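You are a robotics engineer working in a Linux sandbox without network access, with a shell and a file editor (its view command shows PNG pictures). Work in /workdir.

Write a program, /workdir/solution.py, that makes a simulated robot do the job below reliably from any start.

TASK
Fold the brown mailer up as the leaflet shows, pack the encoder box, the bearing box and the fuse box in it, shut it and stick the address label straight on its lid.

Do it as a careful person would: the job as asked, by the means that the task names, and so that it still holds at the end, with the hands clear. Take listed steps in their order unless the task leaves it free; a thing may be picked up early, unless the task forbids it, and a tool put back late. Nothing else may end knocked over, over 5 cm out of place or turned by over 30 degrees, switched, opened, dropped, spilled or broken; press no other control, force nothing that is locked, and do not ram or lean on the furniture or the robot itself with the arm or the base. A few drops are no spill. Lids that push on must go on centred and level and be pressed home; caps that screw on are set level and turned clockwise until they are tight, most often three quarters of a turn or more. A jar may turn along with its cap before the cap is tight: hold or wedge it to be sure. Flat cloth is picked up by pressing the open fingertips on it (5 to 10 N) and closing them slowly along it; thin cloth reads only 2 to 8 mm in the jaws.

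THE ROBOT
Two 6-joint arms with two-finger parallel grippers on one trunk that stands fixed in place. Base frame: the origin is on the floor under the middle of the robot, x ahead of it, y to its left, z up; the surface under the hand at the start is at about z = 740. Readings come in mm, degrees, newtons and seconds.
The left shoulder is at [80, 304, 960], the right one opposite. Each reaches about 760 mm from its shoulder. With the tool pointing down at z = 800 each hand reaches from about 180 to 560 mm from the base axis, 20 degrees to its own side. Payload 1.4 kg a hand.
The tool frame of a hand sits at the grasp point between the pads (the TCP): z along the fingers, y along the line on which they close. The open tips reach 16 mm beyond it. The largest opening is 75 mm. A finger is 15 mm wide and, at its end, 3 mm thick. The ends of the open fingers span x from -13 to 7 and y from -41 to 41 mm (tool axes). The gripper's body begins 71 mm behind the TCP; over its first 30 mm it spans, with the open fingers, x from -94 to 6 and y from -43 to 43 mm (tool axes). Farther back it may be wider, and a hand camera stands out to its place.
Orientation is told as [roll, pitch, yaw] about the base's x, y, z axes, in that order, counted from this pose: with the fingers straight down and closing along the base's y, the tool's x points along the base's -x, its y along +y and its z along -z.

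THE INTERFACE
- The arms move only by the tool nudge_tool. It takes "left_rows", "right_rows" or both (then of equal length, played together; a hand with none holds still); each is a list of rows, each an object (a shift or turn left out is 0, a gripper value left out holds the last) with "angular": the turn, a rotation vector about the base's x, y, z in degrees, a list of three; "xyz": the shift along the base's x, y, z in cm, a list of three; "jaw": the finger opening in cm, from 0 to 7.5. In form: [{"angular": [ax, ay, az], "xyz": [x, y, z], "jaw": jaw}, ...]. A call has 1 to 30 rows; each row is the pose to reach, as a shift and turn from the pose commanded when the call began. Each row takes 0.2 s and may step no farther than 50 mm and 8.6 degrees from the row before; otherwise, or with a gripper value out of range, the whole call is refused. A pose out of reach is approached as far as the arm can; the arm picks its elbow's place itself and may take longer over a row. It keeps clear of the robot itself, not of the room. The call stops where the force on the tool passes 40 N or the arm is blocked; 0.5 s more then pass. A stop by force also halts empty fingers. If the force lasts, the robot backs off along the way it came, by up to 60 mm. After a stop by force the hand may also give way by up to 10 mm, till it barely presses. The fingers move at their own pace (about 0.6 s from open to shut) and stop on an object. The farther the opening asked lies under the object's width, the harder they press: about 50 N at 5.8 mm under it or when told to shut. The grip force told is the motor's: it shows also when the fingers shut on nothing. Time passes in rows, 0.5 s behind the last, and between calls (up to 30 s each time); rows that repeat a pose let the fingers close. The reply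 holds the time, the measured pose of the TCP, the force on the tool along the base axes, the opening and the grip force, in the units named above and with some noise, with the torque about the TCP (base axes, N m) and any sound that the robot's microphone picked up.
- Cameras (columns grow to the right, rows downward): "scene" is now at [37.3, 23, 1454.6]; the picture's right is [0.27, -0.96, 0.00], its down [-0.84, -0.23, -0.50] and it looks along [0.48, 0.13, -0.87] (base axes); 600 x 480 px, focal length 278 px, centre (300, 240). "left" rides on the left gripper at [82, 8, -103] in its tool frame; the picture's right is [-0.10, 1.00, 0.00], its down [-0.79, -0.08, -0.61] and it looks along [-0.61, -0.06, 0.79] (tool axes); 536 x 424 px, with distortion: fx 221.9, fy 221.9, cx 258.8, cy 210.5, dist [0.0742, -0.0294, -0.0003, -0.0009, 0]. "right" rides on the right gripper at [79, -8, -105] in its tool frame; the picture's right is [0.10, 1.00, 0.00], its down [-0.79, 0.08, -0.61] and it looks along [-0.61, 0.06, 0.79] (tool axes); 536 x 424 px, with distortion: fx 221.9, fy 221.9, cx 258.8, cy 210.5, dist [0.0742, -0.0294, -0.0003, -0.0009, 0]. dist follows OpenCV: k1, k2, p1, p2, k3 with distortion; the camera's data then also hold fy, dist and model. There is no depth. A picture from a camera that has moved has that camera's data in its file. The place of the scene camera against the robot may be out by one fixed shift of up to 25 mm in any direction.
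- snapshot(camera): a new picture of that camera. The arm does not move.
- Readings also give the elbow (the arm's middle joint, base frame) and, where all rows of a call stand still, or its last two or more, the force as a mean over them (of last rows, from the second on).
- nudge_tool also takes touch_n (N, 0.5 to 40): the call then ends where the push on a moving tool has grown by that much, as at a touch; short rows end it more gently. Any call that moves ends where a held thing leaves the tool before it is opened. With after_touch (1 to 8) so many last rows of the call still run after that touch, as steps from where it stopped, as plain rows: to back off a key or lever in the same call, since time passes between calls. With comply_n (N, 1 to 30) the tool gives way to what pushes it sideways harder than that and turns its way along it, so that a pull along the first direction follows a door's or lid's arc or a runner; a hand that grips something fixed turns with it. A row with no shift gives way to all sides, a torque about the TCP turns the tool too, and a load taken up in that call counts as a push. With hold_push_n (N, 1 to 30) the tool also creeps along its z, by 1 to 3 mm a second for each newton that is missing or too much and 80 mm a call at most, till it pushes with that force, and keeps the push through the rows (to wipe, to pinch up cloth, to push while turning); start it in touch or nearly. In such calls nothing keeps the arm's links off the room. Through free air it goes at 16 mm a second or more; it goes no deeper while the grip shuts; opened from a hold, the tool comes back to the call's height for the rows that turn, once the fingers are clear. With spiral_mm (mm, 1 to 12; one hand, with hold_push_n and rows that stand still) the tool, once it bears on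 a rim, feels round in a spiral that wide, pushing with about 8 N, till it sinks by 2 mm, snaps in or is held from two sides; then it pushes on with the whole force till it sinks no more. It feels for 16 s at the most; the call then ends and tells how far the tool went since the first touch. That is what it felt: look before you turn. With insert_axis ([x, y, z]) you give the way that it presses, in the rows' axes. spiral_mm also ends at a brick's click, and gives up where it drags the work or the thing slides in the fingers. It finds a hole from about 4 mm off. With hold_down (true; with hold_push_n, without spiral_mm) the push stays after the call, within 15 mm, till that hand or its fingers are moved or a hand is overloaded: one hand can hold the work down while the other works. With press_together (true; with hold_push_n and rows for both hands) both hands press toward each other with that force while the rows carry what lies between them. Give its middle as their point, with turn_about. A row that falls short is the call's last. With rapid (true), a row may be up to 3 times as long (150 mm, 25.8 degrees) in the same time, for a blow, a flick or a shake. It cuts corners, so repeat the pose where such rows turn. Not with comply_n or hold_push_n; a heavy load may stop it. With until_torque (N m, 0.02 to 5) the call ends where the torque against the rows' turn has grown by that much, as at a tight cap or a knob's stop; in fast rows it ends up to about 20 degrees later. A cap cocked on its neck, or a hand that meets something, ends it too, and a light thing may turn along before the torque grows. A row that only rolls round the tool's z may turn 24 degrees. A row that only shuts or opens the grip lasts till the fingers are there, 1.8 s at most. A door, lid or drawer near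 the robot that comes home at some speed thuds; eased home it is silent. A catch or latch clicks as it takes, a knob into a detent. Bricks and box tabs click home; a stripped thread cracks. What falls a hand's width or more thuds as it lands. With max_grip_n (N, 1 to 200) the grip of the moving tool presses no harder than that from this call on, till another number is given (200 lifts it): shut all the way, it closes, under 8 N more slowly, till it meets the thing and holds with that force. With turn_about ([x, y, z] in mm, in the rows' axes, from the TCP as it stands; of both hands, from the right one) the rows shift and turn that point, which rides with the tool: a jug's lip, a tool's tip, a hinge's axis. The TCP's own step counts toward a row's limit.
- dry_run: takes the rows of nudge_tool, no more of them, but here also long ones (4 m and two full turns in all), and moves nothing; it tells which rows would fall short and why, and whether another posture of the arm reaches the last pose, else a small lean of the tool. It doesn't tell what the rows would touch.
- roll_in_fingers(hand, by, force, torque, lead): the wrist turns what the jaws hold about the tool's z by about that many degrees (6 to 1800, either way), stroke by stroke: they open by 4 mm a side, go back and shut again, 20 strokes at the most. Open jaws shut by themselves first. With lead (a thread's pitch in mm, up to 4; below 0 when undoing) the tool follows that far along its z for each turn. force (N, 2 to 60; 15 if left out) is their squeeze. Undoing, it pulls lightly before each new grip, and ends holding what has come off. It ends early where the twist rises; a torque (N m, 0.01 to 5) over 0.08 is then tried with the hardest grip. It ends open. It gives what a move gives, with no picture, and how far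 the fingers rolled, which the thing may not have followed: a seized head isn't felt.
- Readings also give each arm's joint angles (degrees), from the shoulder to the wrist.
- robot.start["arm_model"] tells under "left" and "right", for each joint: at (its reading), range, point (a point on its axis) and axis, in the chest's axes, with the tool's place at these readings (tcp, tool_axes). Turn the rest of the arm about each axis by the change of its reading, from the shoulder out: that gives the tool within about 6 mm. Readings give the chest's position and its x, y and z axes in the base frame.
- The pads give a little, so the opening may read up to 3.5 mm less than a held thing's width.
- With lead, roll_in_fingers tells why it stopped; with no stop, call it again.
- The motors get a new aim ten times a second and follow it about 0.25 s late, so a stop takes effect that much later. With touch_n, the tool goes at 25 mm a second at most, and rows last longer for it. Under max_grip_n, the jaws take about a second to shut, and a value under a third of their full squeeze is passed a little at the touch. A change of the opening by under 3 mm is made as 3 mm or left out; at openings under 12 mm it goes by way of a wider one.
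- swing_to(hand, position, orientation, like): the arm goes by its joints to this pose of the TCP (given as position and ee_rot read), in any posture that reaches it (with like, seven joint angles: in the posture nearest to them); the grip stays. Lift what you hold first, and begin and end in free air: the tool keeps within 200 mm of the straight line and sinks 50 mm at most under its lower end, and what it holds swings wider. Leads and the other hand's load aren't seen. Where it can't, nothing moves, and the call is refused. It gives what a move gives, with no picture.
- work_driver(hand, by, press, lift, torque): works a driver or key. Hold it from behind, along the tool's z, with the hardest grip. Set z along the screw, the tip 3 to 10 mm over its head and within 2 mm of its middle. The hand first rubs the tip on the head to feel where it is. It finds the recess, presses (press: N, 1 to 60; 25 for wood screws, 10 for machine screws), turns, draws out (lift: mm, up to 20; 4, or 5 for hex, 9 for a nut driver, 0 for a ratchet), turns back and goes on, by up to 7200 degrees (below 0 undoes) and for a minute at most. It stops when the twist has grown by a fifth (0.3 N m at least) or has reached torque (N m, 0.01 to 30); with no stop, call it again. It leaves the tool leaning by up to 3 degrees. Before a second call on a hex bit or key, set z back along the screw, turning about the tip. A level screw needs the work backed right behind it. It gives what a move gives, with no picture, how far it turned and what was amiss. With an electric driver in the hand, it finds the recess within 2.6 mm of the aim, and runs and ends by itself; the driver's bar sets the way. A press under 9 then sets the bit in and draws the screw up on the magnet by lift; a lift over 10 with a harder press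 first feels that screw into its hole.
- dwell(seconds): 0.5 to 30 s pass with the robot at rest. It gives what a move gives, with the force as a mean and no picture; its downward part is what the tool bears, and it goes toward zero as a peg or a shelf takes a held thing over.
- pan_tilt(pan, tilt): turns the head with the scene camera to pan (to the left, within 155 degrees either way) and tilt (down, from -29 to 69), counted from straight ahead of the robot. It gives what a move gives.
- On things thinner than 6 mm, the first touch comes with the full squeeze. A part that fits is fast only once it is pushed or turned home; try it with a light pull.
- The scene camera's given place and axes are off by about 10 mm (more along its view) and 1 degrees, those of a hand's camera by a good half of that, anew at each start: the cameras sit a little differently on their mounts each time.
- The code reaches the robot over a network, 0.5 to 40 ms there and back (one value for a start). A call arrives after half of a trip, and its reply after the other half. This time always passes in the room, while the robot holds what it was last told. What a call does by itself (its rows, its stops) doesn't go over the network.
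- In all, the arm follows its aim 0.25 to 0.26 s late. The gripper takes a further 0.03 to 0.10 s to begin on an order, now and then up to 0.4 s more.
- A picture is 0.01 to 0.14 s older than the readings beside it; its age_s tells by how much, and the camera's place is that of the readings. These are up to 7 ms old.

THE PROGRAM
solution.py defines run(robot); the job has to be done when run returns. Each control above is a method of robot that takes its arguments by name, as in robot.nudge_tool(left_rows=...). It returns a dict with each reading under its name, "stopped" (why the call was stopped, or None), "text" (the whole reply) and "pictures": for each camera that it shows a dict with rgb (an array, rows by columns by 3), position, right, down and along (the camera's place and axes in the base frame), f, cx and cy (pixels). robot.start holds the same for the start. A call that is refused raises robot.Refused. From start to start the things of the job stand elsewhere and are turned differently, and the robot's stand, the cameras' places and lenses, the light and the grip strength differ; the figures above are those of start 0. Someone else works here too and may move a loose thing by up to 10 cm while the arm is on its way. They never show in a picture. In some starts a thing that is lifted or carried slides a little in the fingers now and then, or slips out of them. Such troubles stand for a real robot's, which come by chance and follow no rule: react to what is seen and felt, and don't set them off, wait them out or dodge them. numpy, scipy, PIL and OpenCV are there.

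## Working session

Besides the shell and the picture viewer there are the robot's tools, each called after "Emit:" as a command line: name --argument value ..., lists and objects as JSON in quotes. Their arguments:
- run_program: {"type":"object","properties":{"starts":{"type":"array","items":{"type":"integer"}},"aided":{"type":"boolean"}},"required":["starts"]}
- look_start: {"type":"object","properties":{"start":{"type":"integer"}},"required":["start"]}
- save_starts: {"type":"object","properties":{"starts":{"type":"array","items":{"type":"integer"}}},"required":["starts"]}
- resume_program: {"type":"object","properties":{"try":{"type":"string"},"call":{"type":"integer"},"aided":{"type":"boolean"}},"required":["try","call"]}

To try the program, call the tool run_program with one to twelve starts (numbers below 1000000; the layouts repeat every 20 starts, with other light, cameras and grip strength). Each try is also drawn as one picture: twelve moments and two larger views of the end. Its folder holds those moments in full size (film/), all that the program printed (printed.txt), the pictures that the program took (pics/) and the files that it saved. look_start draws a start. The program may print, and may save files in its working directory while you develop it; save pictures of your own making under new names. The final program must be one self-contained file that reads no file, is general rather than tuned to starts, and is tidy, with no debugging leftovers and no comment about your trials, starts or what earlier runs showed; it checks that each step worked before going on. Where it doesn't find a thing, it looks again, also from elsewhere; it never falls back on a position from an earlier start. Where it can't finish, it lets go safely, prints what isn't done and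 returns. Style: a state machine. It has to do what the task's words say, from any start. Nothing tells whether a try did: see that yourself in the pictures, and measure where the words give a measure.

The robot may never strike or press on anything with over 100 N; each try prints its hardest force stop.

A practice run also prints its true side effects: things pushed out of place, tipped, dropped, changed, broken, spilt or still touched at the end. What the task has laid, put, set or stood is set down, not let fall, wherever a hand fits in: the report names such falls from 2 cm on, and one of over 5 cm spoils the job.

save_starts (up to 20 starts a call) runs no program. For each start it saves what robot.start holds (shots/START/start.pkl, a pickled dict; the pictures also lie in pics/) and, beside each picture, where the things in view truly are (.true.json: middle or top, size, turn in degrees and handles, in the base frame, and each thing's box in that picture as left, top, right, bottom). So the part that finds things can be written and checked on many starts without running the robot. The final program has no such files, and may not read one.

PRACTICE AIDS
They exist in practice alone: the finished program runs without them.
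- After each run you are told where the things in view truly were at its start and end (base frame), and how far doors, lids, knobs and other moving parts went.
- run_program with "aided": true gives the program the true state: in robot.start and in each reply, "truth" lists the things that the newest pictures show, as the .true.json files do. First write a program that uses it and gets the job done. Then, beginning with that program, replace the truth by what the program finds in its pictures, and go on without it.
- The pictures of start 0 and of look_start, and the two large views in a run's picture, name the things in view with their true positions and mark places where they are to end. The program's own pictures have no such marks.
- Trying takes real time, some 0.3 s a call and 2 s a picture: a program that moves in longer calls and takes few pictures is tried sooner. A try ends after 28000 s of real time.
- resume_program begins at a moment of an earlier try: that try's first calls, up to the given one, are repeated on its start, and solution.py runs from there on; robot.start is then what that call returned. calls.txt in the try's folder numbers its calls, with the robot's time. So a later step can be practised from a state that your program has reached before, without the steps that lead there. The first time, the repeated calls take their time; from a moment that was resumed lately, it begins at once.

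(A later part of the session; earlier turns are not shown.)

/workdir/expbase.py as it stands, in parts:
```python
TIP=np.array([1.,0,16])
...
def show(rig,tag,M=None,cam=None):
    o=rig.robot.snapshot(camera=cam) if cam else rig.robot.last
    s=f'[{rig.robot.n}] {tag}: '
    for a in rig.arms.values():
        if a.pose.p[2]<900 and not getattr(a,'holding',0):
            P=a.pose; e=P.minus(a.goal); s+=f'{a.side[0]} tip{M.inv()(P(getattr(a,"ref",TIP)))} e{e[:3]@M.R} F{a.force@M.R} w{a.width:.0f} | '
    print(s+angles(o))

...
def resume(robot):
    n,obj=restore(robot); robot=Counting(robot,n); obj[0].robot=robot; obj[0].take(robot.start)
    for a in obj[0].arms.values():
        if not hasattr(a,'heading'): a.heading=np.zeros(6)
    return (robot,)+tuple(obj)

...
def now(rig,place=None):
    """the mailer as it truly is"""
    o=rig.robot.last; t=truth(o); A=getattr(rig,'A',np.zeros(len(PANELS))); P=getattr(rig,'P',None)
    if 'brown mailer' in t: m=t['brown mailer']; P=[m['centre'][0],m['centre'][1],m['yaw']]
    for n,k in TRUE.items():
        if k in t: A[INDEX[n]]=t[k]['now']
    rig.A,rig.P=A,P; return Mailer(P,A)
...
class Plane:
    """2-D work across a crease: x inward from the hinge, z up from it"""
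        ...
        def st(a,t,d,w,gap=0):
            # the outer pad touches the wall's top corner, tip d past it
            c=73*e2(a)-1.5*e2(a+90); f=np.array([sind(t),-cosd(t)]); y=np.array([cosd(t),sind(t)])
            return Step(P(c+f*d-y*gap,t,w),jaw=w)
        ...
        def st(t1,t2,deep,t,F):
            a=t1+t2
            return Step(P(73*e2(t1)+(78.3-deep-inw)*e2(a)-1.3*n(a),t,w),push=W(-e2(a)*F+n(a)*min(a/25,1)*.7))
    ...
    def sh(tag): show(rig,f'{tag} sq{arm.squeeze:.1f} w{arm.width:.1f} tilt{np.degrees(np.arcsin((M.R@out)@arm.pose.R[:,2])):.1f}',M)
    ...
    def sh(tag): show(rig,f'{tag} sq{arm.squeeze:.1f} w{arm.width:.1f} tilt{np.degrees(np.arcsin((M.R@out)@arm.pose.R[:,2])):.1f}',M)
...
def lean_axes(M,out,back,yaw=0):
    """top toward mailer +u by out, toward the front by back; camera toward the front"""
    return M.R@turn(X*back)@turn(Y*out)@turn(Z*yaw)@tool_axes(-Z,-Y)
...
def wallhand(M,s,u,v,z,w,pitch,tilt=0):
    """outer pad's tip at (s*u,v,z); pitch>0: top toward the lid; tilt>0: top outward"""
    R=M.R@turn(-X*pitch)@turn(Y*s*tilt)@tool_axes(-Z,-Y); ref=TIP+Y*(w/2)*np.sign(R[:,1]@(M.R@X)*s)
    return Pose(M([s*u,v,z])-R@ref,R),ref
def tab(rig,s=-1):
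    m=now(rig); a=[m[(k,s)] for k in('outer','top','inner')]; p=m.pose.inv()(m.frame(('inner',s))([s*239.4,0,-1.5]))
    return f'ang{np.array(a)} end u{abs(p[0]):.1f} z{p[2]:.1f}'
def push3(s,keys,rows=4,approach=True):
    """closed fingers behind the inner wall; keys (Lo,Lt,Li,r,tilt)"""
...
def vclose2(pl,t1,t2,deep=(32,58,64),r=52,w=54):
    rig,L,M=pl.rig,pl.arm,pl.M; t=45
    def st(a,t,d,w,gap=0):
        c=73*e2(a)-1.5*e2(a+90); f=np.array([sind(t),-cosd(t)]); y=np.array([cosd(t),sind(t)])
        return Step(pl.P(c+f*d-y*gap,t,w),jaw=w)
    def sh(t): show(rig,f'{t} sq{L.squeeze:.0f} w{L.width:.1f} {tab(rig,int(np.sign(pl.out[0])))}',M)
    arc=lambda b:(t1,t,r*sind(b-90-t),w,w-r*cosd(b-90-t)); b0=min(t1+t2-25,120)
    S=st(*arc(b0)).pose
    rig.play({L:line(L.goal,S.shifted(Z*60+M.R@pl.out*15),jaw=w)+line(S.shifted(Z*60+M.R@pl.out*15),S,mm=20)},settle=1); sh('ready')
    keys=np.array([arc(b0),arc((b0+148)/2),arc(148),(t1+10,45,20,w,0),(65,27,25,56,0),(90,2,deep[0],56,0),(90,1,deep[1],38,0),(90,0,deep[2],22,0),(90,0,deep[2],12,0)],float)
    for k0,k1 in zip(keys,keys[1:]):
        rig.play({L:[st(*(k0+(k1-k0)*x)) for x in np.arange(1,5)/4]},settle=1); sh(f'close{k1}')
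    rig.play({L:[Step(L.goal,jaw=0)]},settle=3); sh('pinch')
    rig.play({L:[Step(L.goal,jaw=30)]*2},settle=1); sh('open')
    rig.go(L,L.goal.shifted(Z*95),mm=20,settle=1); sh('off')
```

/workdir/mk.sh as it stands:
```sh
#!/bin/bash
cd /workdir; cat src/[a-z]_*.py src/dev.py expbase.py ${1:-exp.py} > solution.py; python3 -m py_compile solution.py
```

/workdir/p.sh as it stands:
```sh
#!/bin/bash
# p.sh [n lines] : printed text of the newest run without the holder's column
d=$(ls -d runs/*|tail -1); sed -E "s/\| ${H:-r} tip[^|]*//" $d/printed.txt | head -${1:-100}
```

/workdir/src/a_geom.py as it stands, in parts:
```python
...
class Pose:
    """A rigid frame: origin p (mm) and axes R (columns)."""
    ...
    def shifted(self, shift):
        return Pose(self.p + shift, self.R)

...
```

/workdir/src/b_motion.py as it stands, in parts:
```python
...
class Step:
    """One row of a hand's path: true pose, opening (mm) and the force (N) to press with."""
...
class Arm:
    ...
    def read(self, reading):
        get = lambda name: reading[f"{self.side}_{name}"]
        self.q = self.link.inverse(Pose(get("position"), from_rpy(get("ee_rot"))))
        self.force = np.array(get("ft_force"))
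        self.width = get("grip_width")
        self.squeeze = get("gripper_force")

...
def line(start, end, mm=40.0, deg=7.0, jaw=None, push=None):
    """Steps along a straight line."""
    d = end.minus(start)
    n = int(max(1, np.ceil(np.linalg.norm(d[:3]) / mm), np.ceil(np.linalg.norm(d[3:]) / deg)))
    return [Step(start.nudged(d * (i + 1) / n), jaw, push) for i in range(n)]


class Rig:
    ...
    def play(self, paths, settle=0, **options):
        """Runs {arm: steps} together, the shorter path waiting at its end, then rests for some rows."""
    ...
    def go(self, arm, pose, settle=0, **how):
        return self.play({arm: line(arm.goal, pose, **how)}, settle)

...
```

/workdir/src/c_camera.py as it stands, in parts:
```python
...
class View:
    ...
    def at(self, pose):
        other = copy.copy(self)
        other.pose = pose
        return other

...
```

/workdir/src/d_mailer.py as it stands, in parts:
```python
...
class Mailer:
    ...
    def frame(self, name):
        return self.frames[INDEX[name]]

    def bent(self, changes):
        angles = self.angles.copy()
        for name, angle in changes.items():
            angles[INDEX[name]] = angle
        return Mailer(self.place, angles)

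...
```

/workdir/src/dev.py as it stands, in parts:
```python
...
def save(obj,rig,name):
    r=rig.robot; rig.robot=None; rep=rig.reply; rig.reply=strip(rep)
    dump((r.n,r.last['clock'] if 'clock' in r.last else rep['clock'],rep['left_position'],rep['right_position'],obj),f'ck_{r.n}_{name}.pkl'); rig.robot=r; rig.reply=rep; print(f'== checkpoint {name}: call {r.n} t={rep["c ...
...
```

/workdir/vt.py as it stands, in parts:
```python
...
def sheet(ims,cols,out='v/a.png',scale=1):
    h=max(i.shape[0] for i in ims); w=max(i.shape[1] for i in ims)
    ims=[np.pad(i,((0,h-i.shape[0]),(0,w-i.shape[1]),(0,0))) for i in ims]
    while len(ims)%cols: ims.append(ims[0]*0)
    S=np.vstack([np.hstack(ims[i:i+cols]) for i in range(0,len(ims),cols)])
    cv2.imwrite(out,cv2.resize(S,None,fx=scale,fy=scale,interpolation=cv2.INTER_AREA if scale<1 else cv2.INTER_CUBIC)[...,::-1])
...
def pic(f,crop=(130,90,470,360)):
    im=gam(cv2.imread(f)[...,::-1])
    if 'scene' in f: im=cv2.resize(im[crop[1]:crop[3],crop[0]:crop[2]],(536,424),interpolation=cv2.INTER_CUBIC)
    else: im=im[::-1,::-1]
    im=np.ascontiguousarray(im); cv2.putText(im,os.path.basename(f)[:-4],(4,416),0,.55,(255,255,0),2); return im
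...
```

Emit:
resume_program --try "070_start4" --call 125 --aided true

```text
start 4: the program ran to its end; ended at 245 s after 13 calls; force stops 0; side effects: parcel is still touched; picture: runs/080_start4/film.png
truly, at the start (base frame, mm): brown mailer middle [381.0, 39.0, 741.0], turned -94.0 degrees; encoder box middle [578.0, 373.0, 748.0], turned 28.0 degrees; brown mailer inside top [385.0, 39.0, 743.0], turned -94.0 degrees; bearing box middle [576.0, 457.0, 748.0], turned 180.0 degrees; fuse box middle [517.0, 258.0, 748.0], turned -120.0 degrees; address label middle [377.0, -287.0, 815.0], turned -67.0 degrees; label feeder middle [420.0, -268.0, 777.0], turned -67.0 degrees; brown mailer right inner wall middle [368.0, -165.0, 741.0], turned to -0.0 degrees (shut 90.0, open 0.0); brown mailer right wall top middle [371.0, -126.0, 741.0], turned to -0.0 degrees (shut 90.0, open 0.0); brown mailer right outer wall middle [373.0, -86.0, 741.0], turned to -0.0 degrees (shut 90.0, open 0.0); brown mailer right front ear middle [293.0, -61.0, 741.0], turned to -0.0 degrees (shut 90.0, open 0.0); brown mailer right back ear middle [456.0, -71.0, 741.0], turned to 0.0 degrees (shut 90.0, open 0.0); brown mailer left inner wall middle [394.0, 242.0, 741.0], turned to -0.0 degrees (shut 90.0, open 0.0); brown mailer right lid wing middle [537.0, -74.0, 741.0], turned to 0.0 degrees (shut 90.0, open 0.0)
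truly, at the end (base frame, mm): brown mailer middle [417.0, 90.0, 741.0], turned -86.0 degrees; encoder box middle [578.0, 373.0, 748.0], turned 28.0 degrees; brown mailer inside top [421.0, 90.0, 743.0], turned -86.0 degrees; bearing box middle [576.0, 457.0, 748.0], turned 180.0 degrees; fuse box middle [327.0, 523.0, 748.0], turned -155.0 degrees; brown mailer right front ear middle [353.0, -20.0, 766.0], turned to 0.1 degrees (shut 90.0, open 0.0); brown mailer right outer wall middle [426.0, -34.0, 742.0], turned to 0.7 degrees (shut 90.0, open 0.0); brown mailer left inner wall middle [407.0, 220.0, 831.0], turned to 66.8 degrees (shut 90.0, open 0.0); brown mailer front wall middle [344.0, 85.0, 767.0], turned to 44.3 degrees (shut 90.0, open 0.0); brown mailer right wall top middle [429.0, -74.0, 742.0], turned to 0.0 degrees (shut 90.0, open 0.0); brown mailer left wall top middle [406.0, 232.0, 796.0], turned to 1.5 degrees (shut 90.0, open 0.0); brown mailer right back ear middle [495.0, -10.0, 766.0], turned to 0.2 degrees (shut 90.0, open 0.0); brown mailer right inner wall middle [432.0, -113.0, 743.0], turned to -0.0 degrees (shut 90.0, open 0.0); brown mailer back wall middle [489.0, 96.0, 767.0], turned to 44.5 degrees (shut 90.0, open 0.0); brown mailer left outer wall middle [408.0, 204.0, 768.0], turned to 45.5 degrees (shut 90.0, open 0.0); brown mailer left back ear middle [469.0, 190.0, 778.0], turned to 56.6 degrees (shut 90.0, open 0.0)
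truly, parts that move: brown mailer right inner wall turns from 90 (shut) to 0 (open) degrees: -0 at the start, -0 to -0 on the way, -0 at the end; brown mailer right wall top turns from 90 (shut) to 0 (open) degrees: -0 at the start, -0 to -0 on the way, 0 at the end; brown mailer right outer wall turns from 90 (shut) to 0 (open) degrees: -0 at the start, -0 to 0.7 on the way, 0.7 at the end; brown mailer right front ear turns from 90 (shut) to 0 (open) degrees: -0 at the start, -0 to 0.1 on the way, 0.1 at the end; brown mailer right back ear turns from 90 (shut) to 0 (open) degrees: 0 at the start, 0 to 0.2 on the way, 0.2 at the end; brown mailer left inner wall turns from 90 (shut) to 0 (open) degrees: -0 at the start, -0 to 130.8 on the way, 66.8 at the end; brown mailer right lid wing turns from 90 (shut) to 0 (open) degrees: 0 at the start, -1 to 0 on the way, -1 at the end; brown mailer front wall turns from 90 (shut) to 0 (open) degrees: 49.7 at the start, 44.3 to 49.7 on the way, 44.3 at the end
restored /workdir/runs/070_start4/ck_125_cracked.pkl 0.4
[126] behind: l tip[-259.3   -8.2   -2.1] e[-1. -3. -3.] F[ 1.8 -5.3  3.3] w0 | M[417, 90, 741] -86 t0 F=50 B=44 Lt=-1 Li=18 Ro=1 Rw=-1
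[127] chain[ 0.  0.  0. 60. 42.]: l tip[-229.    -4.9   -1.6] e[-0.8  0.1 -2.6] F[-2.8  4.4 -3.4] w0 | M[417, 90, 741] -86 t0 F=50 B=44 Li=18 Lfe=55 Ro=1
[128] chain[15.  5. 28. 55. 42.]: l tip[-205.1   -5.5   58.8] e[ 0.3 -0.5  1.1] F[-2.7  4.  -2.8] w0 | M[417, 90, 741] -86 t0 F=50 B=44 Lo=12 Lt=8 Li=34 Lfe=55 Ro=1
[129] chain[50.  8. 35. 45. 42.]: l tip[-139.2   -4.   104.9] e[ 0.8  0.9 -0.6] F[-2.5  5.8 -1. ] w0 | M[417, 90, 741] -86 t0 F=49 Lo=47 Lt=11 Li=39 Lfe=56 Lbe=57 Ro=1
[130] chain[75.  8. 35. 22. 42.]: l tip[-97.9  -7.1  96.4] e[ 1.8 -2.  -0.3] F[-2.9  4.4  1. ] w0 | M[417, 90, 741] -86 t0 F=44 Lo=69 Lt=14 Li=47 Lfe=73 Lbe=73 Ro=1
[131] chain[92. 10. 40. 18. 35.]: l tip[-64.3  -7.3  91.9] e[ 6.4 -2.2  0.9] F[-1.  -1.7  0.4] w0 | M[417, 90, 741] -86 t0 F=44 Lo=88 Lt=14 Li=51 Lfe=88 Lbe=88 Ro=1
[132] chain[92. 40. 40. 22. 30.]: l tip[-58.1  -7.   82.3] e[ 1.3 -1.8 -0.1] F[-2.1 -4.1  2.3] w0 | M[417, 90, 741] -86 t0 F=44 B=44 Lo=90 Lt=14 Li=72 Lfe=89 Lbe=89 Ro=1
[133] chain[92. 70. 40. 27. 20.]: l tip[-57.1  -6.4  66.4] e[-4.2 -1.3 -0.3] F[-2.1 -5.5  1.5] w0 | M[417, 90, 741] -86 t0 F=44 B=44 Lo=90 Lt=13 Li=103 Lfe=89 Lbe=89 Ro=1
[134] chain[92. 95. 45. 33. 10.]: l tip[-62.4  -7.5  46. ] e[-6.9 -2.3 -1.1] F[-2.5 -5.   1.7] w0 | M[417, 90, 741] -86 t0 F=44 B=44 Lo=66 Lt=9 Li=131 Lfe=71 Lbe=71 Ro=1
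[135] chain[70. 50. 25. 40. 10.]: l tip[-82.   -4.8  98.6] e[-3.4  0.2  0.3] F[-0.1 -0.6 -2.3] w0 | M[417, 90, 741] -86 t0 F=44 Lo=51 Lt=4 Li=92 Lfe=58 Lbe=58 Ro=1
[136] chain[50. 40. 15. 45. 15.]: l tip[-129.8   -3.3  104.8] e[-2.3  1.6 -1.1] F[0.8 4.8 0.5] w0 | M[417, 90, 741] -86 t0 F=44 Lo=46 Lt=2 Li=67 Lfe=55 Lbe=57 Ro=1
[138] off: l tip[-158.4    0.4  136.7] e[-1.1  3.1  0.7] F[ 0.2 -0.3 -2.8] w0 | M[417, 90, 741] -86 t0 F=44 B=44 Lo=46 Lt=2 Li=67 Lbe=57 Ro=1
== checkpoint curled: call 138 t=245.1
```

```bash
cd /workdir; cat > exp.py <<'EOF'
def main(robot):
    robot,rig,*M=resume(robot); L,R=rig.left,rig.right
    M=now(rig).pose
    pl=Plane(rig,L,M,(-88.2,-5),-X,-Y)
    push3(pl,[(0,0,0,90,42),(0,0,0,60,42),(15,5,28,55,42),(45,8,30,40,42),(62,5,22,12,42),(90,8,22,10,40),(92,40,22,12,35),(92,70,25,14,30),(92,95,25,16,20),(92,105,25,18,15),(75,55,20,22,15),(50,45,15,25,15)])
    rig.go(L,L.goal.shifted(Z*30+Y*30))
    show(rig,'off',now(rig).pose,'scene')
    save((rig,M),rig,'curled')
    m=now(rig)
    pl=Plane(rig,L,M,(-88.2,0),-X,-Y)
    vclose2(pl,m[('outer',-1)],m[('top',-1)]+m[('inner',-1)])
    save((rig,M),rig,'closed')
EOF
./mk.sh
```

```text
(no output)
```

Emit:
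resume_program --try "070_start4" --call 125 --aided true

```text
start 4: the program ran to its end; ended at 263 s after 23 calls; force stops 0; side effects: parcel is still touched; parcel left side is still touched; parcel left inner is still touched; picture: runs/081_start4/film.png
truly, at the start (base frame, mm): brown mailer middle [381.0, 39.0, 741.0], turned -94.0 degrees; encoder box middle [578.0, 373.0, 748.0], turned 28.0 degrees; brown mailer inside top [385.0, 39.0, 743.0], turned -94.0 degrees; bearing box middle [576.0, 457.0, 748.0], turned 180.0 degrees; fuse box middle [517.0, 258.0, 748.0], turned -120.0 degrees; address label middle [377.0, -287.0, 815.0], turned -67.0 degrees; label feeder middle [420.0, -268.0, 777.0], turned -67.0 degrees; brown mailer right inner wall middle [368.0, -165.0, 741.0], turned to -0.0 degrees (shut 90.0, open 0.0); brown mailer right wall top middle [371.0, -126.0, 741.0], turned to -0.0 degrees (shut 90.0, open 0.0); brown mailer right outer wall middle [373.0, -86.0, 741.0], turned to -0.0 degrees (shut 90.0, open 0.0); brown mailer right front ear middle [293.0, -61.0, 741.0], turned to -0.0 degrees (shut 90.0, open 0.0); brown mailer right back ear middle [456.0, -71.0, 741.0], turned to 0.0 degrees (shut 90.0, open 0.0); brown mailer left inner wall middle [394.0, 242.0, 741.0], turned to -0.0 degrees (shut 90.0, open 0.0); brown mailer right lid wing middle [537.0, -74.0, 741.0], turned to 0.0 degrees (shut 90.0, open 0.0)
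truly, at the end (base frame, mm): brown mailer middle [416.0, 90.0, 741.0], turned -86.0 degrees; encoder box middle [578.0, 373.0, 748.0], turned 28.0 degrees; brown mailer inside top [420.0, 90.0, 743.0], turned -86.0 degrees; bearing box middle [576.0, 457.0, 748.0], turned 180.0 degrees; fuse box middle [327.0, 523.0, 748.0], turned -155.0 degrees; brown mailer left outer wall middle [409.0, 179.0, 778.0], turned to 87.9 degrees (shut 90.0, open 0.0); brown mailer left inner wall middle [410.0, 172.0, 781.0], turned to 106.3 degrees (shut 90.0, open 0.0); brown mailer left wall top middle [409.0, 177.0, 816.0], turned to 72.2 degrees (shut 90.0, open 0.0); brown mailer right front ear middle [353.0, -20.0, 766.0], turned to 0.1 degrees (shut 90.0, open 0.0); brown mailer left back ear middle [466.0, 180.0, 781.0], turned to 87.8 degrees (shut 90.0, open 0.0); brown mailer right outer wall middle [426.0, -35.0, 742.0], turned to 0.6 degrees (shut 90.0, open 0.0); brown mailer left front ear middle [352.0, 171.0, 780.0], turned to 87.7 degrees (shut 90.0, open 0.0); brown mailer front wall middle [344.0, 84.0, 766.0], turned to 43.6 degrees (shut 90.0, open 0.0); brown mailer right wall top middle [429.0, -74.0, 742.0], turned to 0.0 degrees (shut 90.0, open 0.0); brown mailer right back ear middle [495.0, -9.0, 766.0], turned to 0.2 degrees (shut 90.0, open 0.0); brown mailer back wall middle [488.0, 96.0, 767.0], turned to 45.0 degrees (shut 90.0, open 0.0)
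truly, parts that move: brown mailer right inner wall turns from 90 (shut) to 0 (open) degrees: -0 at the start, -0 to -0 on the way, -0 at the end; brown mailer right wall top turns from 90 (shut) to 0 (open) degrees: -0 at the start, -0 to -0 on the way, 0 at the end; brown mailer right outer wall turns from 90 (shut) to 0 (open) degrees: -0 at the start, -0 to 0.7 on the way, 0.6 at the end; brown mailer right front ear turns from 90 (shut) to 0 (open) degrees: -0 at the start, -0 to 0.1 on the way, 0.1 at the end; brown mailer right back ear turns from 90 (shut) to 0 (open) degrees: 0 at the start, 0 to 0.2 on the way, 0.2 at the end; brown mailer left inner wall turns from 90 (shut) to 0 (open) degrees: -0 at the start, -0 to 106.3 on the way, 106.3 at the end; brown mailer right lid wing turns from 90 (shut) to 0 (open) degrees: 0 at the start, -1 to 0 on the way, -1 at the end; brown mailer front wall turns from 90 (shut) to 0 (open) degrees: 49.7 at the start, 43.6 to 49.7 on the way, 43.6 at the end
=87 Lbe=87
[135] chain[ 92. 105.  25.  18.  15.]: l tip[-73.3  -6.5  57.8] e[-9.8 -1.5 -2.4] F[-2.7 -5.9  2.2] w0 | M[416, 90, 741] -85 t0 F=44 B=45 Lo=75 Lt=90 Li=45 Lfe=77 Lbe=78
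[136] chain[75. 55. 20. 22. 15.]: l tip[-88.8  -6.7  86.7] e[-3.9 -1.7 -0.6] F[ 0.5 -0.2 -1.2] w0 | M[416, 90, 741] -85 t0 F=44 Lo=62 Lt=58 Li=30 Lfe=67 Lbe=68
[137] chain[50. 45. 15. 25. 15.]: l tip[-132.8   -4.    82.8] e[-3.   1.  -3.4] F[ 0.6  5.4 -1.1] w0 | M[416, 90, 741] -85 t0 F=44 Lo=51 Lt=45 Li=25 Lfe=58 Lbe=58
[139] off: l tip[-162.9    5.6  117.4] e[-3.2  4.4  1.2] F[ 1.4 -0.9 -1.8] w0 | M[416, 90, 741] -85 t0 F=44 B=45 Lo=51 Lt=45 Li=25 Lbe=58
== checkpoint curled: call 139 t=246.8
[140] ready sq0 w54.1 ang[51.  44.6 24.8] end u97.4 z123.6: l tip[-171.1   -0.1   64.8] e[-2.3  0.  -3.1] F[-0.8 -0.6  1.7] w54 | M[416, 90, 741] -85 t0 F=44 Lo=51 Lt=45 Li=25 Lfe=58 Lbe=58
[141] close[ 51.   45.  -12.   54.    3.4] sq0 w54.1 ang[51.  51.8 25.9] end u88.0 z117.6: l tip[-148.6   -2.    54.7] e[-2.3 -1.7 -5.7] F[-2.2  4.7 -1.3] w54 | M[416, 90, 741] -85 t0 F=44 Lo=51 Lt=52 Li=26 Lfe=58 Lbe=58
[142] close[51.  45.  11.7 54.   3.3] sq0 w54.1 ang[53.9 67.9 32.7] end u63.2 z94.0: l tip[-132.1   -0.6   43.7] e[-2.6 -0.4  0. ] F[-1.   0.4  2.7] w54 | M[416, 90, 741] -85 t0 F=44 Lo=54 Lt=68 Li=33 Lfe=60 Lbe=60
[143] close[61. 45. 20. 54.  0.] sq0 w54.1 ang[65.1 62.6 31.6] end u48.0 z95.4: l tip[-113.8    0.9   47.8] e[-3.   1.1  0.3] F[-2.4  5.6 -0.8] w54 | M[416, 90, 741] -85 t0 F=44 Lo=65 Lt=63 Li=32 Lfe=70 Lbe=70
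[144] close[65. 27. 25. 56.  0.] sq0 w57.1 ang[71.4 74.4 35.9] end u34.5 z69.5: l tip[-107.1   -0.8   44.2] e[ 1.5 -0.6  2.7] F[-1.4 -0.6 -1.6] w57 | M[416, 90, 741] -86 t0 F=44 B=45 Lo=71 Lt=74 Li=36 Lfe=75 Lbe=75
[145] close[90.  2. 32. 56.  0.] sq0 w57.1 ang[89.  82.8 39.3] end u21.6 z35.6: l tip[-90.6  -1.5  41.8] e[-2.1 -1.6  2.4] F[-3.  -4.3  1.7] w57 | M[416, 90, 741] -86 t0 F=44 B=45 Lo=89 Lt=83 Li=39 Lfe=89 Lbe=89
[146] close[90.  1. 58. 38.  0.] sq1 w37.7 ang[ 85.7 111.1  43.6] end u51.8 z7.3: l tip[-93.1   0.3  16.2] e[-4.1  0.4  2.3] F[ 0.3 -1.1  3.4] w38 | M[416, 90, 741] -86 t0 F=44 B=45 Lo=86 Lt=111 Li=44 Lfe=86 Lbe=86
[147] close[90.  0. 64. 22.  0.] sq8 w22.7 ang[89.5 84.9 81.8] end u65.0 z2.9: l tip[-90.5   1.3  15. ] e[-1.   1.5  7.6] F[ 0.2 -0.   7.6] w23 | M[416, 90, 741] -86 t0 F=44 B=45 Lo=90 Lt=85 Li=82 Lfe=89 Lbe=89
call cut short: stopped in row 5 (left hand): the held thing left the tool; the commanded pose is now the measured one []
aborted
```

```bash
cd /workdir; H=x ./p.sh 12 | cut -c1-200; python3 - <<'EOF'
import re
s=open('/workdir/expbase.py').read()
s=s.replace("(90,0,deep[2],22,0),(90,0,deep[2],12,0)],float)","(90,0,deep[2],30,0)],float)")
s=s.replace("""    rig.play({L:[Step(L.goal,jaw=0)]},settle=3); sh('pinch')
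    rig.play({L:[Step(L.goal,jaw=30)]*2},settle=1); sh('open')
    rig.go(L,L.goal.shifted(Z*95),mm=20,settle=1); sh('off')""","""    rig.soft=1
    rig.play({L:[st(90,0,deep[2],w) for w in (25,20,15)]+[Step(st(90,0,deep[2],10).pose,jaw=0)]},settle=3); sh('pinch')
    rig.play({L:[Step(L.goal,jaw=0)]},settle=3); sh('pinch')
    rig.play({L:[Step(L.goal,jaw=13)]},settle=2); sh('ease')
    rig.play({L:[Step(L.goal,jaw=0)]},settle=3); sh('pinch')
    rig.play({L:[Step(L.goal,jaw=30)]*2},settle=1); sh('open')
    rig.go(L,L.goal.shifted(Z*95),mm=20,settle=1); sh('off')""")
open('/workdir/expbase.py','w').write(s)
EOF
cat > exp.py <<'EOF'
def main(robot):
    robot,rig,*M=resume(robot); L,R=rig.left,rig.right
    m=now(rig); M=m.pose
    pl=Plane(rig,L,M,(-88.2,0),-X,-Y)
    vclose2(pl,51,70)
    show(rig,'off',M,'left')
    save((rig,M),rig,'closed')
EOF
./mk.sh
```

```text
restored /workdir/runs/070_start4/ck_125_cracked.pkl 0.4
[126] behind: l tip[-261.2   -4.2   -1. ] e[-2.8  0.8 -1.8] F[ 1.4 -3.4  2.4] w0 | M[417, 90, 741] -86 t0 F=50 B=44 Lt=-1 Li=18 Ro=1 Rw=-1
[127] chain[ 0.  0.  0. 60. 42.]: l tip[-229.5   -4.8   -0.7] e[-1.2  0.2 -1.6] F[-2.9  4.1 -3.1] w0 | M[417, 90, 741] -86 t0 F=50 B=44 Li=19 Lfe=55 Ro=1
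[128] chain[15.  5. 28. 55. 42.]: l tip[-205.    -4.6   58.6] e[0.4 0.4 0.9] F[-3.1  4.8 -2.7] w0 | M[417, 90, 741] -86 t0 F=50 B=44 Lo=14 Lt=7 Li=31 Lfe=55 Ro=1
[129] chain[45.  8. 30. 40. 42.]: l tip[-152.    -4.7   95.4] e[0.9 0.3 0.5] F[-2.9  5.7 -1.2] w0 | M[416, 90, 741] -85 t0 F=50 Lo=33 Lt=13 Li=50 Lfe=55 Lbe=56
[130] chain[62.  5. 22. 12. 42.]: l tip[-122.7   -6.5   84.6] e[ 6.3 -1.4  3.1] F[-2.3  0.3  2.2] w0 | M[416, 90, 741] -85 t0 F=45 Lo=64 Lt=7 Li=34 Lfe=69 Lbe=69
[131] chain[90.  8. 22. 10. 40.]: l tip[-76.2  -7.1  88.7] e[ 7.9 -1.9  0.1] F[-2.4  5.8 -0.2] w0 | M[416, 90, 741] -85 t0 F=44 Lo=93 Lt=7 Li=31 Lfe=94 Lbe=94
[132] chain[92. 40. 22. 12. 35.]: l tip[-65.   -7.   84.4] e[ 5.6 -1.8  0.4] F[-2.4 -2.3  1.7] w0 | M[416, 90, 741] -85 t0 F=44 Lo=99 Lt=11 Li=40 Lfe=102 Lbe=102
[133] chain[92. 70. 25. 14. 30.]: l tip[-59.9  -6.4  81.9] e[ 4.3 -1.3  6.4] F[-0.9 -5.7  5.3] w0 | M[416, 90, 741] -85 t0 F=44 B=45 Lo=101 Lt=15 Li=48 Lfe=105 Lbe=105
[134] chain[92. 95. 25. 16. 20.]: l tip[-66.1  -6.6  67.7] e[-2.9 -1.4  2.3] F[-1.  -3.9  3.7] w0 | M[416, 90, 741] -85 t0 F=44 B=45 Lo=87 Lt=71 Li=47 Lfe=87 Lbe=87
[135] chain[ 92. 105.  25.  18.  15.]: l tip[-73.3  -6.5  57.8] e[-9.8 -1.5 -2.4] F[-2.7 -5.9  2.2] w0 | M[416, 90, 741] -85 t0 F=44 B=45 Lo=75 Lt=90 Li=45 Lfe=77 Lbe=78
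[136] chain[75. 55. 20. 22. 15.]: l tip[-88.8  -6.7  86.7] e[-3.9 -1.7 -0.6] F[ 0.5 -0.2 -1.2] w0 | M[416, 90, 741] -85 t0 F=44 Lo=62 Lt=58 Li=30 Lfe=67 Lbe=68
```

Emit:
resume_program --try "081_start4" --call 139 --aided true

```text
start 4: the program ran to its end; ended at 269 s after 15 calls; force stops 0; side effects: parcel is still touched; picture: runs/082_start4/film.png
truly, at the start (base frame, mm): brown mailer middle [381.0, 39.0, 741.0], turned -94.0 degrees; encoder box middle [578.0, 373.0, 748.0], turned 28.0 degrees; brown mailer inside top [385.0, 39.0, 743.0], turned -94.0 degrees; bearing box middle [576.0, 457.0, 748.0], turned 180.0 degrees; fuse box middle [517.0, 258.0, 748.0], turned -120.0 degrees; address label middle [377.0, -287.0, 815.0], turned -67.0 degrees; label feeder middle [420.0, -268.0, 777.0], turned -67.0 degrees; brown mailer right inner wall middle [368.0, -165.0, 741.0], turned to -0.0 degrees (shut 90.0, open 0.0); brown mailer right wall top middle [371.0, -126.0, 741.0], turned to -0.0 degrees (shut 90.0, open 0.0); brown mailer right outer wall middle [373.0, -86.0, 741.0], turned to -0.0 degrees (shut 90.0, open 0.0); brown mailer right front ear middle [293.0, -61.0, 741.0], turned to -0.0 degrees (shut 90.0, open 0.0); brown mailer right back ear middle [456.0, -71.0, 741.0], turned to 0.0 degrees (shut 90.0, open 0.0); brown mailer left inner wall middle [394.0, 242.0, 741.0], turned to -0.0 degrees (shut 90.0, open 0.0); brown mailer right lid wing middle [537.0, -74.0, 741.0], turned to 0.0 degrees (shut 90.0, open 0.0)
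truly, at the end (base frame, mm): brown mailer middle [416.0, 90.0, 741.0], turned -86.0 degrees; encoder box middle [578.0, 373.0, 748.0], turned 28.0 degrees; brown mailer inside top [420.0, 90.0, 743.0], turned -86.0 degrees; bearing box middle [576.0, 457.0, 748.0], turned 180.0 degrees; brown mailer right front ear middle [353.0, -21.0, 765.0], turned to 0.1 degrees (shut 90.0, open 0.0); brown mailer left inner wall middle [409.0, 184.0, 808.0], turned to 63.5 degrees (shut 90.0, open 0.0); brown mailer right outer wall middle [426.0, -35.0, 742.0], turned to 0.2 degrees (shut 90.0, open 0.0); brown mailer left wall top middle [406.0, 221.0, 803.0], turned to 60.6 degrees (shut 90.0, open 0.0); brown mailer front wall middle [343.0, 84.0, 766.0], turned to 43.4 degrees (shut 90.0, open 0.0); brown mailer right wall top middle [429.0, -74.0, 742.0], turned to 0.0 degrees (shut 90.0, open 0.0); brown mailer left outer wall middle [407.0, 200.0, 771.0], turned to 52.4 degrees (shut 90.0, open 0.0); brown mailer left back ear middle [467.0, 189.0, 779.0], turned to 59.5 degrees (shut 90.0, open 0.0); brown mailer left front ear middle [349.0, 181.0, 778.0], turned to 58.6 degrees (shut 90.0, open 0.0); brown mailer right back ear middle [495.0, -10.0, 767.0], turned to 0.1 degrees (shut 90.0, open 0.0); brown mailer right inner wall middle [432.0, -113.0, 742.0], turned to -0.1 degrees (shut 90.0, open 0.0); brown mailer back wall middle [488.0, 96.0, 768.0], turned to 45.9 degrees (shut 90.0, open 0.0)
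truly, parts that move: brown mailer right inner wall turns from 90 (shut) to 0 (open) degrees: -0 at the start, -0.1 to -0 on the way, -0.1 at the end; brown mailer right wall top turns from 90 (shut) to 0 (open) degrees: -0 at the start, -0 to -0 on the way, 0 at the end; brown mailer right outer wall turns from 90 (shut) to 0 (open) degrees: -0 at the start, -0 to 0.7 on the way, 0.2 at the end; brown mailer right front ear turns from 90 (shut) to 0 (open) degrees: -0 at the start, -0 to 0.1 on the way, 0.1 at the end; brown mailer right back ear turns from 90 (shut) to 0 (open) degrees: 0 at the start, 0 to 0.2 on the way, 0.1 at the end; brown mailer left inner wall turns from 90 (shut) to 0 (open) degrees: -0 at the start, -0 to 112.6 on the way, 63.5 at the end; brown mailer right lid wing turns from 90 (shut) to 0 (open) degrees: 0 at the start, -1 to 0 on the way, -1 at the end; brown mailer front wall turns from 90 (shut) to 0 (open) degrees: 49.7 at the start, 43.4 to 49.7 on the way, 43.4 at the end
.1    0.2   44.7] e[-0.7  0.1  1.1] F[-1.5  0.1  2.3] w54 | M[416, 90, 741] -85 t0 F=44 Lo=54 Lt=67 Li=32 Lfe=60 Lbe=61
[143] close[61. 45. 20. 54.  0.] sq0 w54.1 ang[65.3 62.2 31.3] end u48.0 z96.1: l tip[-113.4    1.2   48.2] e[-2.7  1.3  0.7] F[-3.2  5.2 -1.2] w54 | M[416, 90, 741] -85 t0 F=44 Lo=65 Lt=62 Li=31 Lfe=70 Lbe=70
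[144] close[65. 27. 25. 56.  0.] sq0 w57.1 ang[71.2 75.4 36.4] end u34.8 z67.7: l tip[-107.1   -1.4   42.9] e[ 1.7 -1.2  1.3] F[-0.3 -1.1 -1.9] w57 | M[416, 90, 741] -85 t0 F=44 B=45 Lo=71 Lt=75 Li=36 Lfe=75 Lbe=75
[145] close[90.  2. 32. 56.  0.] sq0 w57.2 ang[89.4 82.5 39.2] end u21.1 z35.6: l tip[-90.3  -1.6  42.3] e[-1.7 -1.8  2.8] F[-2.8 -6.5  1.3] w57 | M[416, 90, 741] -86 t0 F=44 B=45 Lo=89 Lt=82 Li=39 Lfe=89 Lbe=89
[146] close[90.  1. 58. 38.  0.] sq0 w37.7 ang[ 86.2 110.9  43.3] end u51.2 z7.3: l tip[-92.6   0.6  15.8] e[-3.7  0.6  2. ] F[ 0.4 -0.   3.6] w38 | M[416, 90, 741] -86 t0 F=44 B=45 Lo=86 Lt=111 Li=43 Lfe=86 Lbe=86
[147] close[90.  0. 64. 30.  0.] sq8 w30.2 ang[ 89.2 112.2  46.4] end u55.9 z3.0: l tip[-89.9   0.8  15.1] e[-0.1  0.7  7.6] F[0.4 2.6 7.4] w30 | M[416, 90, 741] -86 t0 F=44 B=45 Lo=89 Lt=112 Li=46 Lfe=89 Lbe=89
[148] pinch sq32 w8.6 ang[ 89.4  70.1 110.1] end u82.0 z2.6: l tip[-90.2   0.3  14.3] e[-0.6  0.3  6.8] F[1.9 6.6 2.3] w9 | M[416, 90, 741] -86 t0 F=44 B=45 Lo=89 Lt=70 Li=110 Lfe=89 Lbe=89
[149] pinch sq32 w8.6 ang[ 89.4  70.1 110. ] end u81.9 z2.6: l tip[-90.4   0.9  15.3] e[-0.8  0.9  7.8] F[-0.7  2.2  8. ] w9 | M[416, 90, 741] -86 t0 F=44 B=45 Lo=89 Lt=70 Li=110 Lfe=89 Lbe=89
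[150] ease sq2 w12.8 ang[ 86.6  74.  103.7] end u78.9 z2.7: l tip[-90.2   1.3  12.5] e[-0.6  1.2  5. ] F[-1.3  0.2  4. ] w13 | M[416, 90, 741] -86 t0 F=44 B=45 Lo=87 Lt=74 Li=104 Lfe=87 Lbe=87
[151] pinch sq60 w8.2 ang[ 89.7  67.5 112.6] end u82.0 z2.9: l tip[-90.    1.   12.3] e[-0.4  1.   4.8] F[-2.1 -2.7  6.9] w8 | M[416, 90, 741] -86 t0 F=44 B=45 Lo=90 Lt=68 Li=113 Lfe=89 Lbe=89
[152] open sq0 w30.4 ang[79.7 75.7 93.9] end u69.8 z6.5: l tip[-89.4   1.5   9.2] e[0.2 1.4 1.7] F[-0.8 -1.5  2.4] w30 | M[416, 90, 741] -86 t0 F=44 B=45 Lo=80 Lt=76 Li=94 Lfe=81 Lbe=81
[153] off sq0 w30.2 ang[52.4 60.6 63.5] end u58.9 z67.0: l tip[-90.6   0.  104.3] e[-0.9  0.   1.8] F[-1.1 -0.7 -1.7] w30 | M[416, 90, 741] -86 t0 F=43 Lo=52 Lt=61 Li=64 Lfe=59 Lbe=60
[154] off: l tip[-90.6   0.  104.3] e[-0.9  0.   1.8] F[-1.1 -0.7 -1.7] w30 | M[416, 90, 741] -86 t0 F=43 Lo=52 Lt=61 Li=64 Lfe=59 Lbe=60
== checkpoint closed: call 154 t=268.9
```

```bash
cd /workdir; ls runs/079*/pics runs/082*/pics; python3 - <<'EOF'
from vt import *
fs=sorted(glob.glob('runs/079*/pics/*.png'))[-2:]+sorted(glob.glob('runs/082*/pics/*.png'))[-1:]
sheet([pic(f) for f in fs],2,scale=1.4)
EOF
```

```text
runs/079_start4/pics:
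195_right.json
195_right.png
196_left.json
196_left.png

runs/082_start4/pics:
182_scene.json
182_scene.png
198_left.json
198_left.png
```

View /workdir/v/a.png

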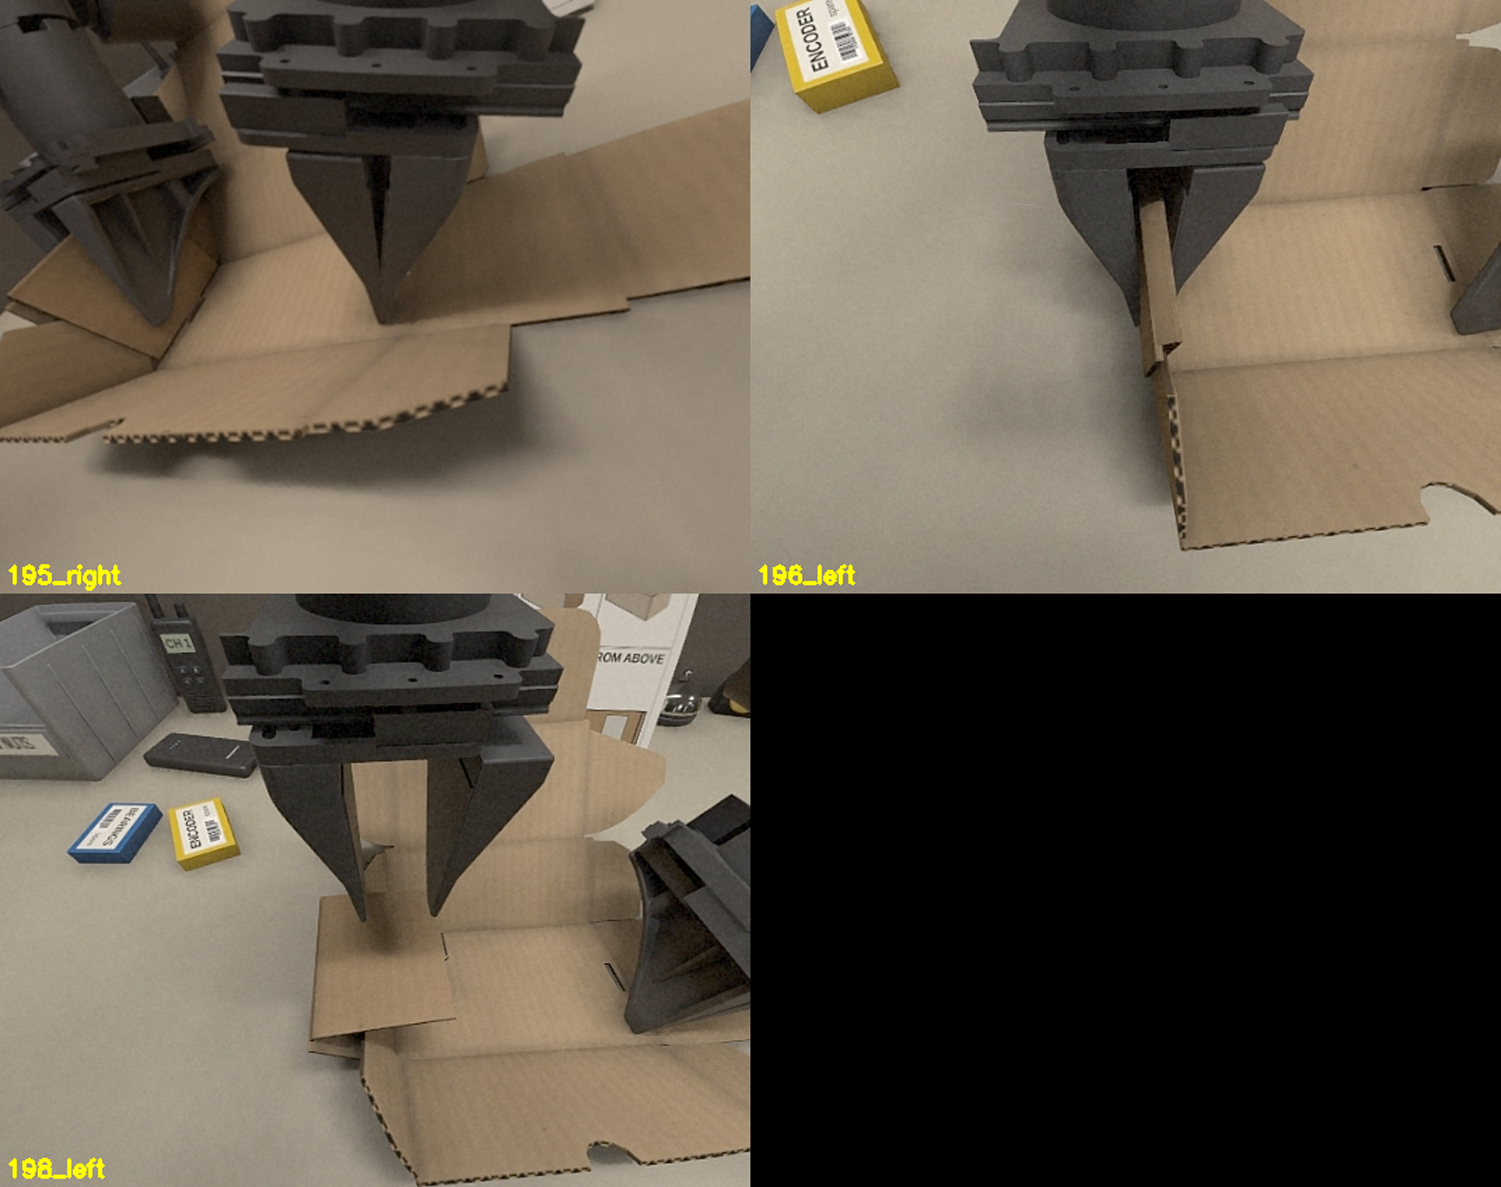

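```bash
cd /workdir; cat > exp.py <<'EOF'
def main(robot):
    robot,rig,*M=resume(robot); L,R=rig.left,rig.right
    m=now(rig); M=m.pose; rig.soft=1
    def S(z,w,N=0,jaw=None,u=89.7,v=0,p=0):
        P,L.ref=wallhand(M,-1,u,v,z,w,p); return Step(P,jaw=w if jaw is None else jaw,push=-Z*N)
    def sh(t): show(rig,f'{t} sq{L.squeeze:.0f} w{L.width:.1f} {tab(rig)}',M)
    rig.play({L:line(L.goal,S(100,70).pose,jaw=70)},settle=1)
    rig.play({L:line(L.goal,S(75,70,u=140).pose,jaw=70)+[S(z,70,u=u) for z,u in ((62,138),(50,132),(42,120),(38,108),(36,98))]+[S(z,w,u=u) for z,w,u in((34,62,93),(30,52,90),(27,42,90),(25,32,90),(23,22,90),(22,15,90))]},settle=1); sh('in')
    save((rig,M),rig,'in')
    rig.play({L:[S(18,11,3),S(14,11,6),S(10,11,8)]},settle=2); sh('w11')
    rig.play({L:[S(8,11,12),S(6,11,16)]},settle=2); sh('w11 down')
    rig.play({L:[Step(L.pose,jaw=30)]*2},settle=1); sh('open')
    rig.go(L,L.goal.shifted(Z*95),mm=20,settle=1); sh('off')
    save((rig,M),rig,'closed')
EOF
./mk.sh
```

```text
(no output)
```

Emit:
resume_program --try "082_start4" --call 154 --aided true

```text
start 4: the program ran to its end; ended at 280 s after 6 calls; force stops 0; side effects: parcel is still touched; picture: runs/083_start4/film.png
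truly, at the start (base frame, mm): brown mailer middle [381.0, 39.0, 741.0], turned -94.0 degrees; encoder box middle [578.0, 373.0, 748.0], turned 28.0 degrees; brown mailer inside top [385.0, 39.0, 743.0], turned -94.0 degrees; bearing box middle [576.0, 457.0, 748.0], turned 180.0 degrees; fuse box middle [517.0, 258.0, 748.0], turned -120.0 degrees; address label middle [377.0, -287.0, 815.0], turned -67.0 degrees; label feeder middle [420.0, -268.0, 777.0], turned -67.0 degrees; brown mailer right inner wall middle [368.0, -165.0, 741.0], turned to -0.0 degrees (shut 90.0, open 0.0); brown mailer right wall top middle [371.0, -126.0, 741.0], turned to -0.0 degrees (shut 90.0, open 0.0); brown mailer right outer wall middle [373.0, -86.0, 741.0], turned to -0.0 degrees (shut 90.0, open 0.0); brown mailer right front ear middle [293.0, -61.0, 741.0], turned to -0.0 degrees (shut 90.0, open 0.0); brown mailer right back ear middle [456.0, -71.0, 741.0], turned to 0.0 degrees (shut 90.0, open 0.0); brown mailer left inner wall middle [394.0, 242.0, 741.0], turned to -0.0 degrees (shut 90.0, open 0.0); brown mailer right lid wing middle [537.0, -74.0, 741.0], turned to 0.0 degrees (shut 90.0, open 0.0)
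truly, at the end (base frame, mm): brown mailer middle [416.0, 90.0, 741.0], turned -86.0 degrees; encoder box middle [578.0, 373.0, 748.0], turned 28.0 degrees; brown mailer inside top [420.0, 90.0, 743.0], turned -86.0 degrees; bearing box middle [576.0, 457.0, 748.0], turned 180.0 degrees; brown mailer left wall top middle [409.0, 178.0, 815.0], turned to 83.1 degrees (shut 90.0, open 0.0); brown mailer right front ear middle [352.0, -21.0, 765.0], turned to 0.1 degrees (shut 90.0, open 0.0); brown mailer right outer wall middle [426.0, -35.0, 742.0], turned to 0.2 degrees (shut 90.0, open 0.0); brown mailer left inner wall middle [410.0, 173.0, 780.0], turned to 96.3 degrees (shut 90.0, open 0.0); brown mailer left outer wall middle [409.0, 180.0, 778.0], turned to 87.4 degrees (shut 90.0, open 0.0); brown mailer front wall middle [343.0, 84.0, 766.0], turned to 42.1 degrees (shut 90.0, open 0.0); brown mailer left back ear middle [466.0, 180.0, 781.0], turned to 87.3 degrees (shut 90.0, open 0.0); brown mailer right wall top middle [429.0, -74.0, 742.0], turned to 0.0 degrees (shut 90.0, open 0.0); brown mailer left front ear middle [351.0, 171.0, 780.0], turned to 87.3 degrees (shut 90.0, open 0.0); brown mailer right back ear middle [495.0, -10.0, 766.0], turned to 0.1 degrees (shut 90.0, open 0.0); brown mailer right inner wall middle [432.0, -113.0, 742.0], turned to -0.1 degrees (shut 90.0, open 0.0); brown mailer left lid wing middle [536.0, 203.0, 824.0], turned to 0.4 degrees (shut 90.0, open 0.0)
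truly, parts that move: brown mailer right inner wall turns from 90 (shut) to 0 (open) degrees: -0 at the start, -0.1 to -0 on the way, -0.1 at the end; brown mailer right wall top turns from 90 (shut) to 0 (open) degrees: -0 at the start, -0 to -0 on the way, 0 at the end; brown mailer right outer wall turns from 90 (shut) to 0 (open) degrees: -0 at the start, -0 to 0.6 on the way, 0.2 at the end; brown mailer right front ear turns from 90 (shut) to 0 (open) degrees: -0 at the start, -0 to 0.1 on the way, 0.1 at the end; brown mailer right back ear turns from 90 (shut) to 0 (open) degrees: 0 at the start, 0 to 0.2 on the way, 0.1 at the end; brown mailer left inner wall turns from 90 (shut) to 0 (open) degrees: -0 at the start, -0 to 112.6 on the way, 96.3 at the end; brown mailer right lid wing turns from 90 (shut) to 0 (open) degrees: 0 at the start, 0 to 0 on the way, 0 at the end; brown mailer left wall top turns from 90 (shut) to 0 (open) degrees: 44.6 at the start, 44.6 to 112.2 on the way, 83.1 at the end
restored /workdir/runs/082_start4/ck_154_closed.pkl 0.2
[156] in sq4 w13.8 ang[ 87.7  73.8 101.5] end u75.9 z2.9: l tip[-92.1   1.6  25.1] e[-2.   1.6  3. ] F[2.7 4.2 0. ] w14 | M[416, 90, 741] -86 t0 F=42 B=46 Lo=88 Lt=74 Li=102 Lfe=88 Lbe=88
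== checkpoint in: call 156 t=274.0
   SOUND 157 heard: click
call cut short: stopped in row 5 (left hand): the held thing left the tool; the commanded pose is now the measured one []
[157] w11 sq0 w10.7 ang[88.  83.  97.1] end u81.6 z1.3: l tip[-91.2   1.4  -1.2] e[0. 0. 0.] F[1.1 0.2 1.9] w11 | M[416, 90, 741] -86 t0 F=42 B=46 Lo=88 Lt=83 Li=97 Lfe=88 Lbe=88
[158] w11 down sq0 w10.6 ang[88.  83.  97.1] end u81.6 z1.3: l tip[-91.1   1.5   0.4] e[-1.4  1.4 -5.6] F[-1.6 -4.4 14.9] w11 | M[416, 90, 741] -86 t0 F=42 B=46 Lo=88 Lt=83 Li=97 Lfe=88 Lbe=88
[159] open sq0 w29.6 ang[87.4 83.1 96.3] end u80.7 z1.4: l tip[-99.3   0.8  -1.1] e[-7.8 -0.6 -1.7] F[ 0.9  2.9 -2.7] w30 | M[416, 90, 741] -86 t0 F=42 B=46 Lo=87 Lt=83 Li=96 Lfe=87 Lbe=87
[160] off sq0 w29.6 ang[87.4 83.1 96.3] end u80.7 z1.4: l tip[-94.5   1.5  96.2] e[-3.2 -0.   0.7] F[ 0.8 -0.2 -2. ] w30 | M[416, 90, 741] -86 t0 F=42 Lo=87 Lt=83 Li=96 Lfe=87 Lbe=87
== checkpoint closed: call 160 t=280.1
```

```bash
cd /workdir
cat >> expbase.py <<'EOF'
def poke(m,name,angle,at,R,gap=0,f=0):
    """closed tips on the outer face of a panel bent to angle"""
    F=m.bent({name:angle}).frame(name); n=F.R[:,2]; half=8*abs(n@R[:,0])+3*abs(n@R[:,1])
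    return Step(Pose(F([at[0],at[1],-3-half-gap])-R@TIP,R),jaw=0,push=n*f)
EOF
cat > exp.py <<'EOF'
def main(robot):
    robot,rig,*M=resume(robot); L,R=rig.left,rig.right
    m=now(rig); M=m.pose; L.ref=TIP
    Rr=lean_axes(M,-15,35)
    P=lambda a,gap=0,f=0:poke(m,('wall',-1),a,(-55,-46.5-58),Rr,gap,f)
    S=P(42,8).pose; A=S.shifted(M.R@[0,-25,15])
    rig.play({L:line(L.goal,A.shifted(Z*60),jaw=0)+line(A.shifted(Z*60),A)+line(A,S,mm=15)},settle=1); show(rig,'behind',M)
    for a0,a1,f in((42,65,2),(65,80,3),(80,88,4),(88,94,6),(94,98,7)):
        rig.play({L:[P(a,0,f) for a in np.linspace(a0,a1,4)[1:]]},settle=1); show(rig,f'F{a1} '+tab(rig),M)
    rig.play({L:[P(a) for a in (88,80,70,60,50)]},settle=1); show(rig,'off',M)
    rig.go(L,L.goal.shifted(Z*80+Y*100)); show(rig,'off',M,'scene')
    save((rig,M),rig,'front')
EOF
./mk.sh
```

```text
(no output)
```

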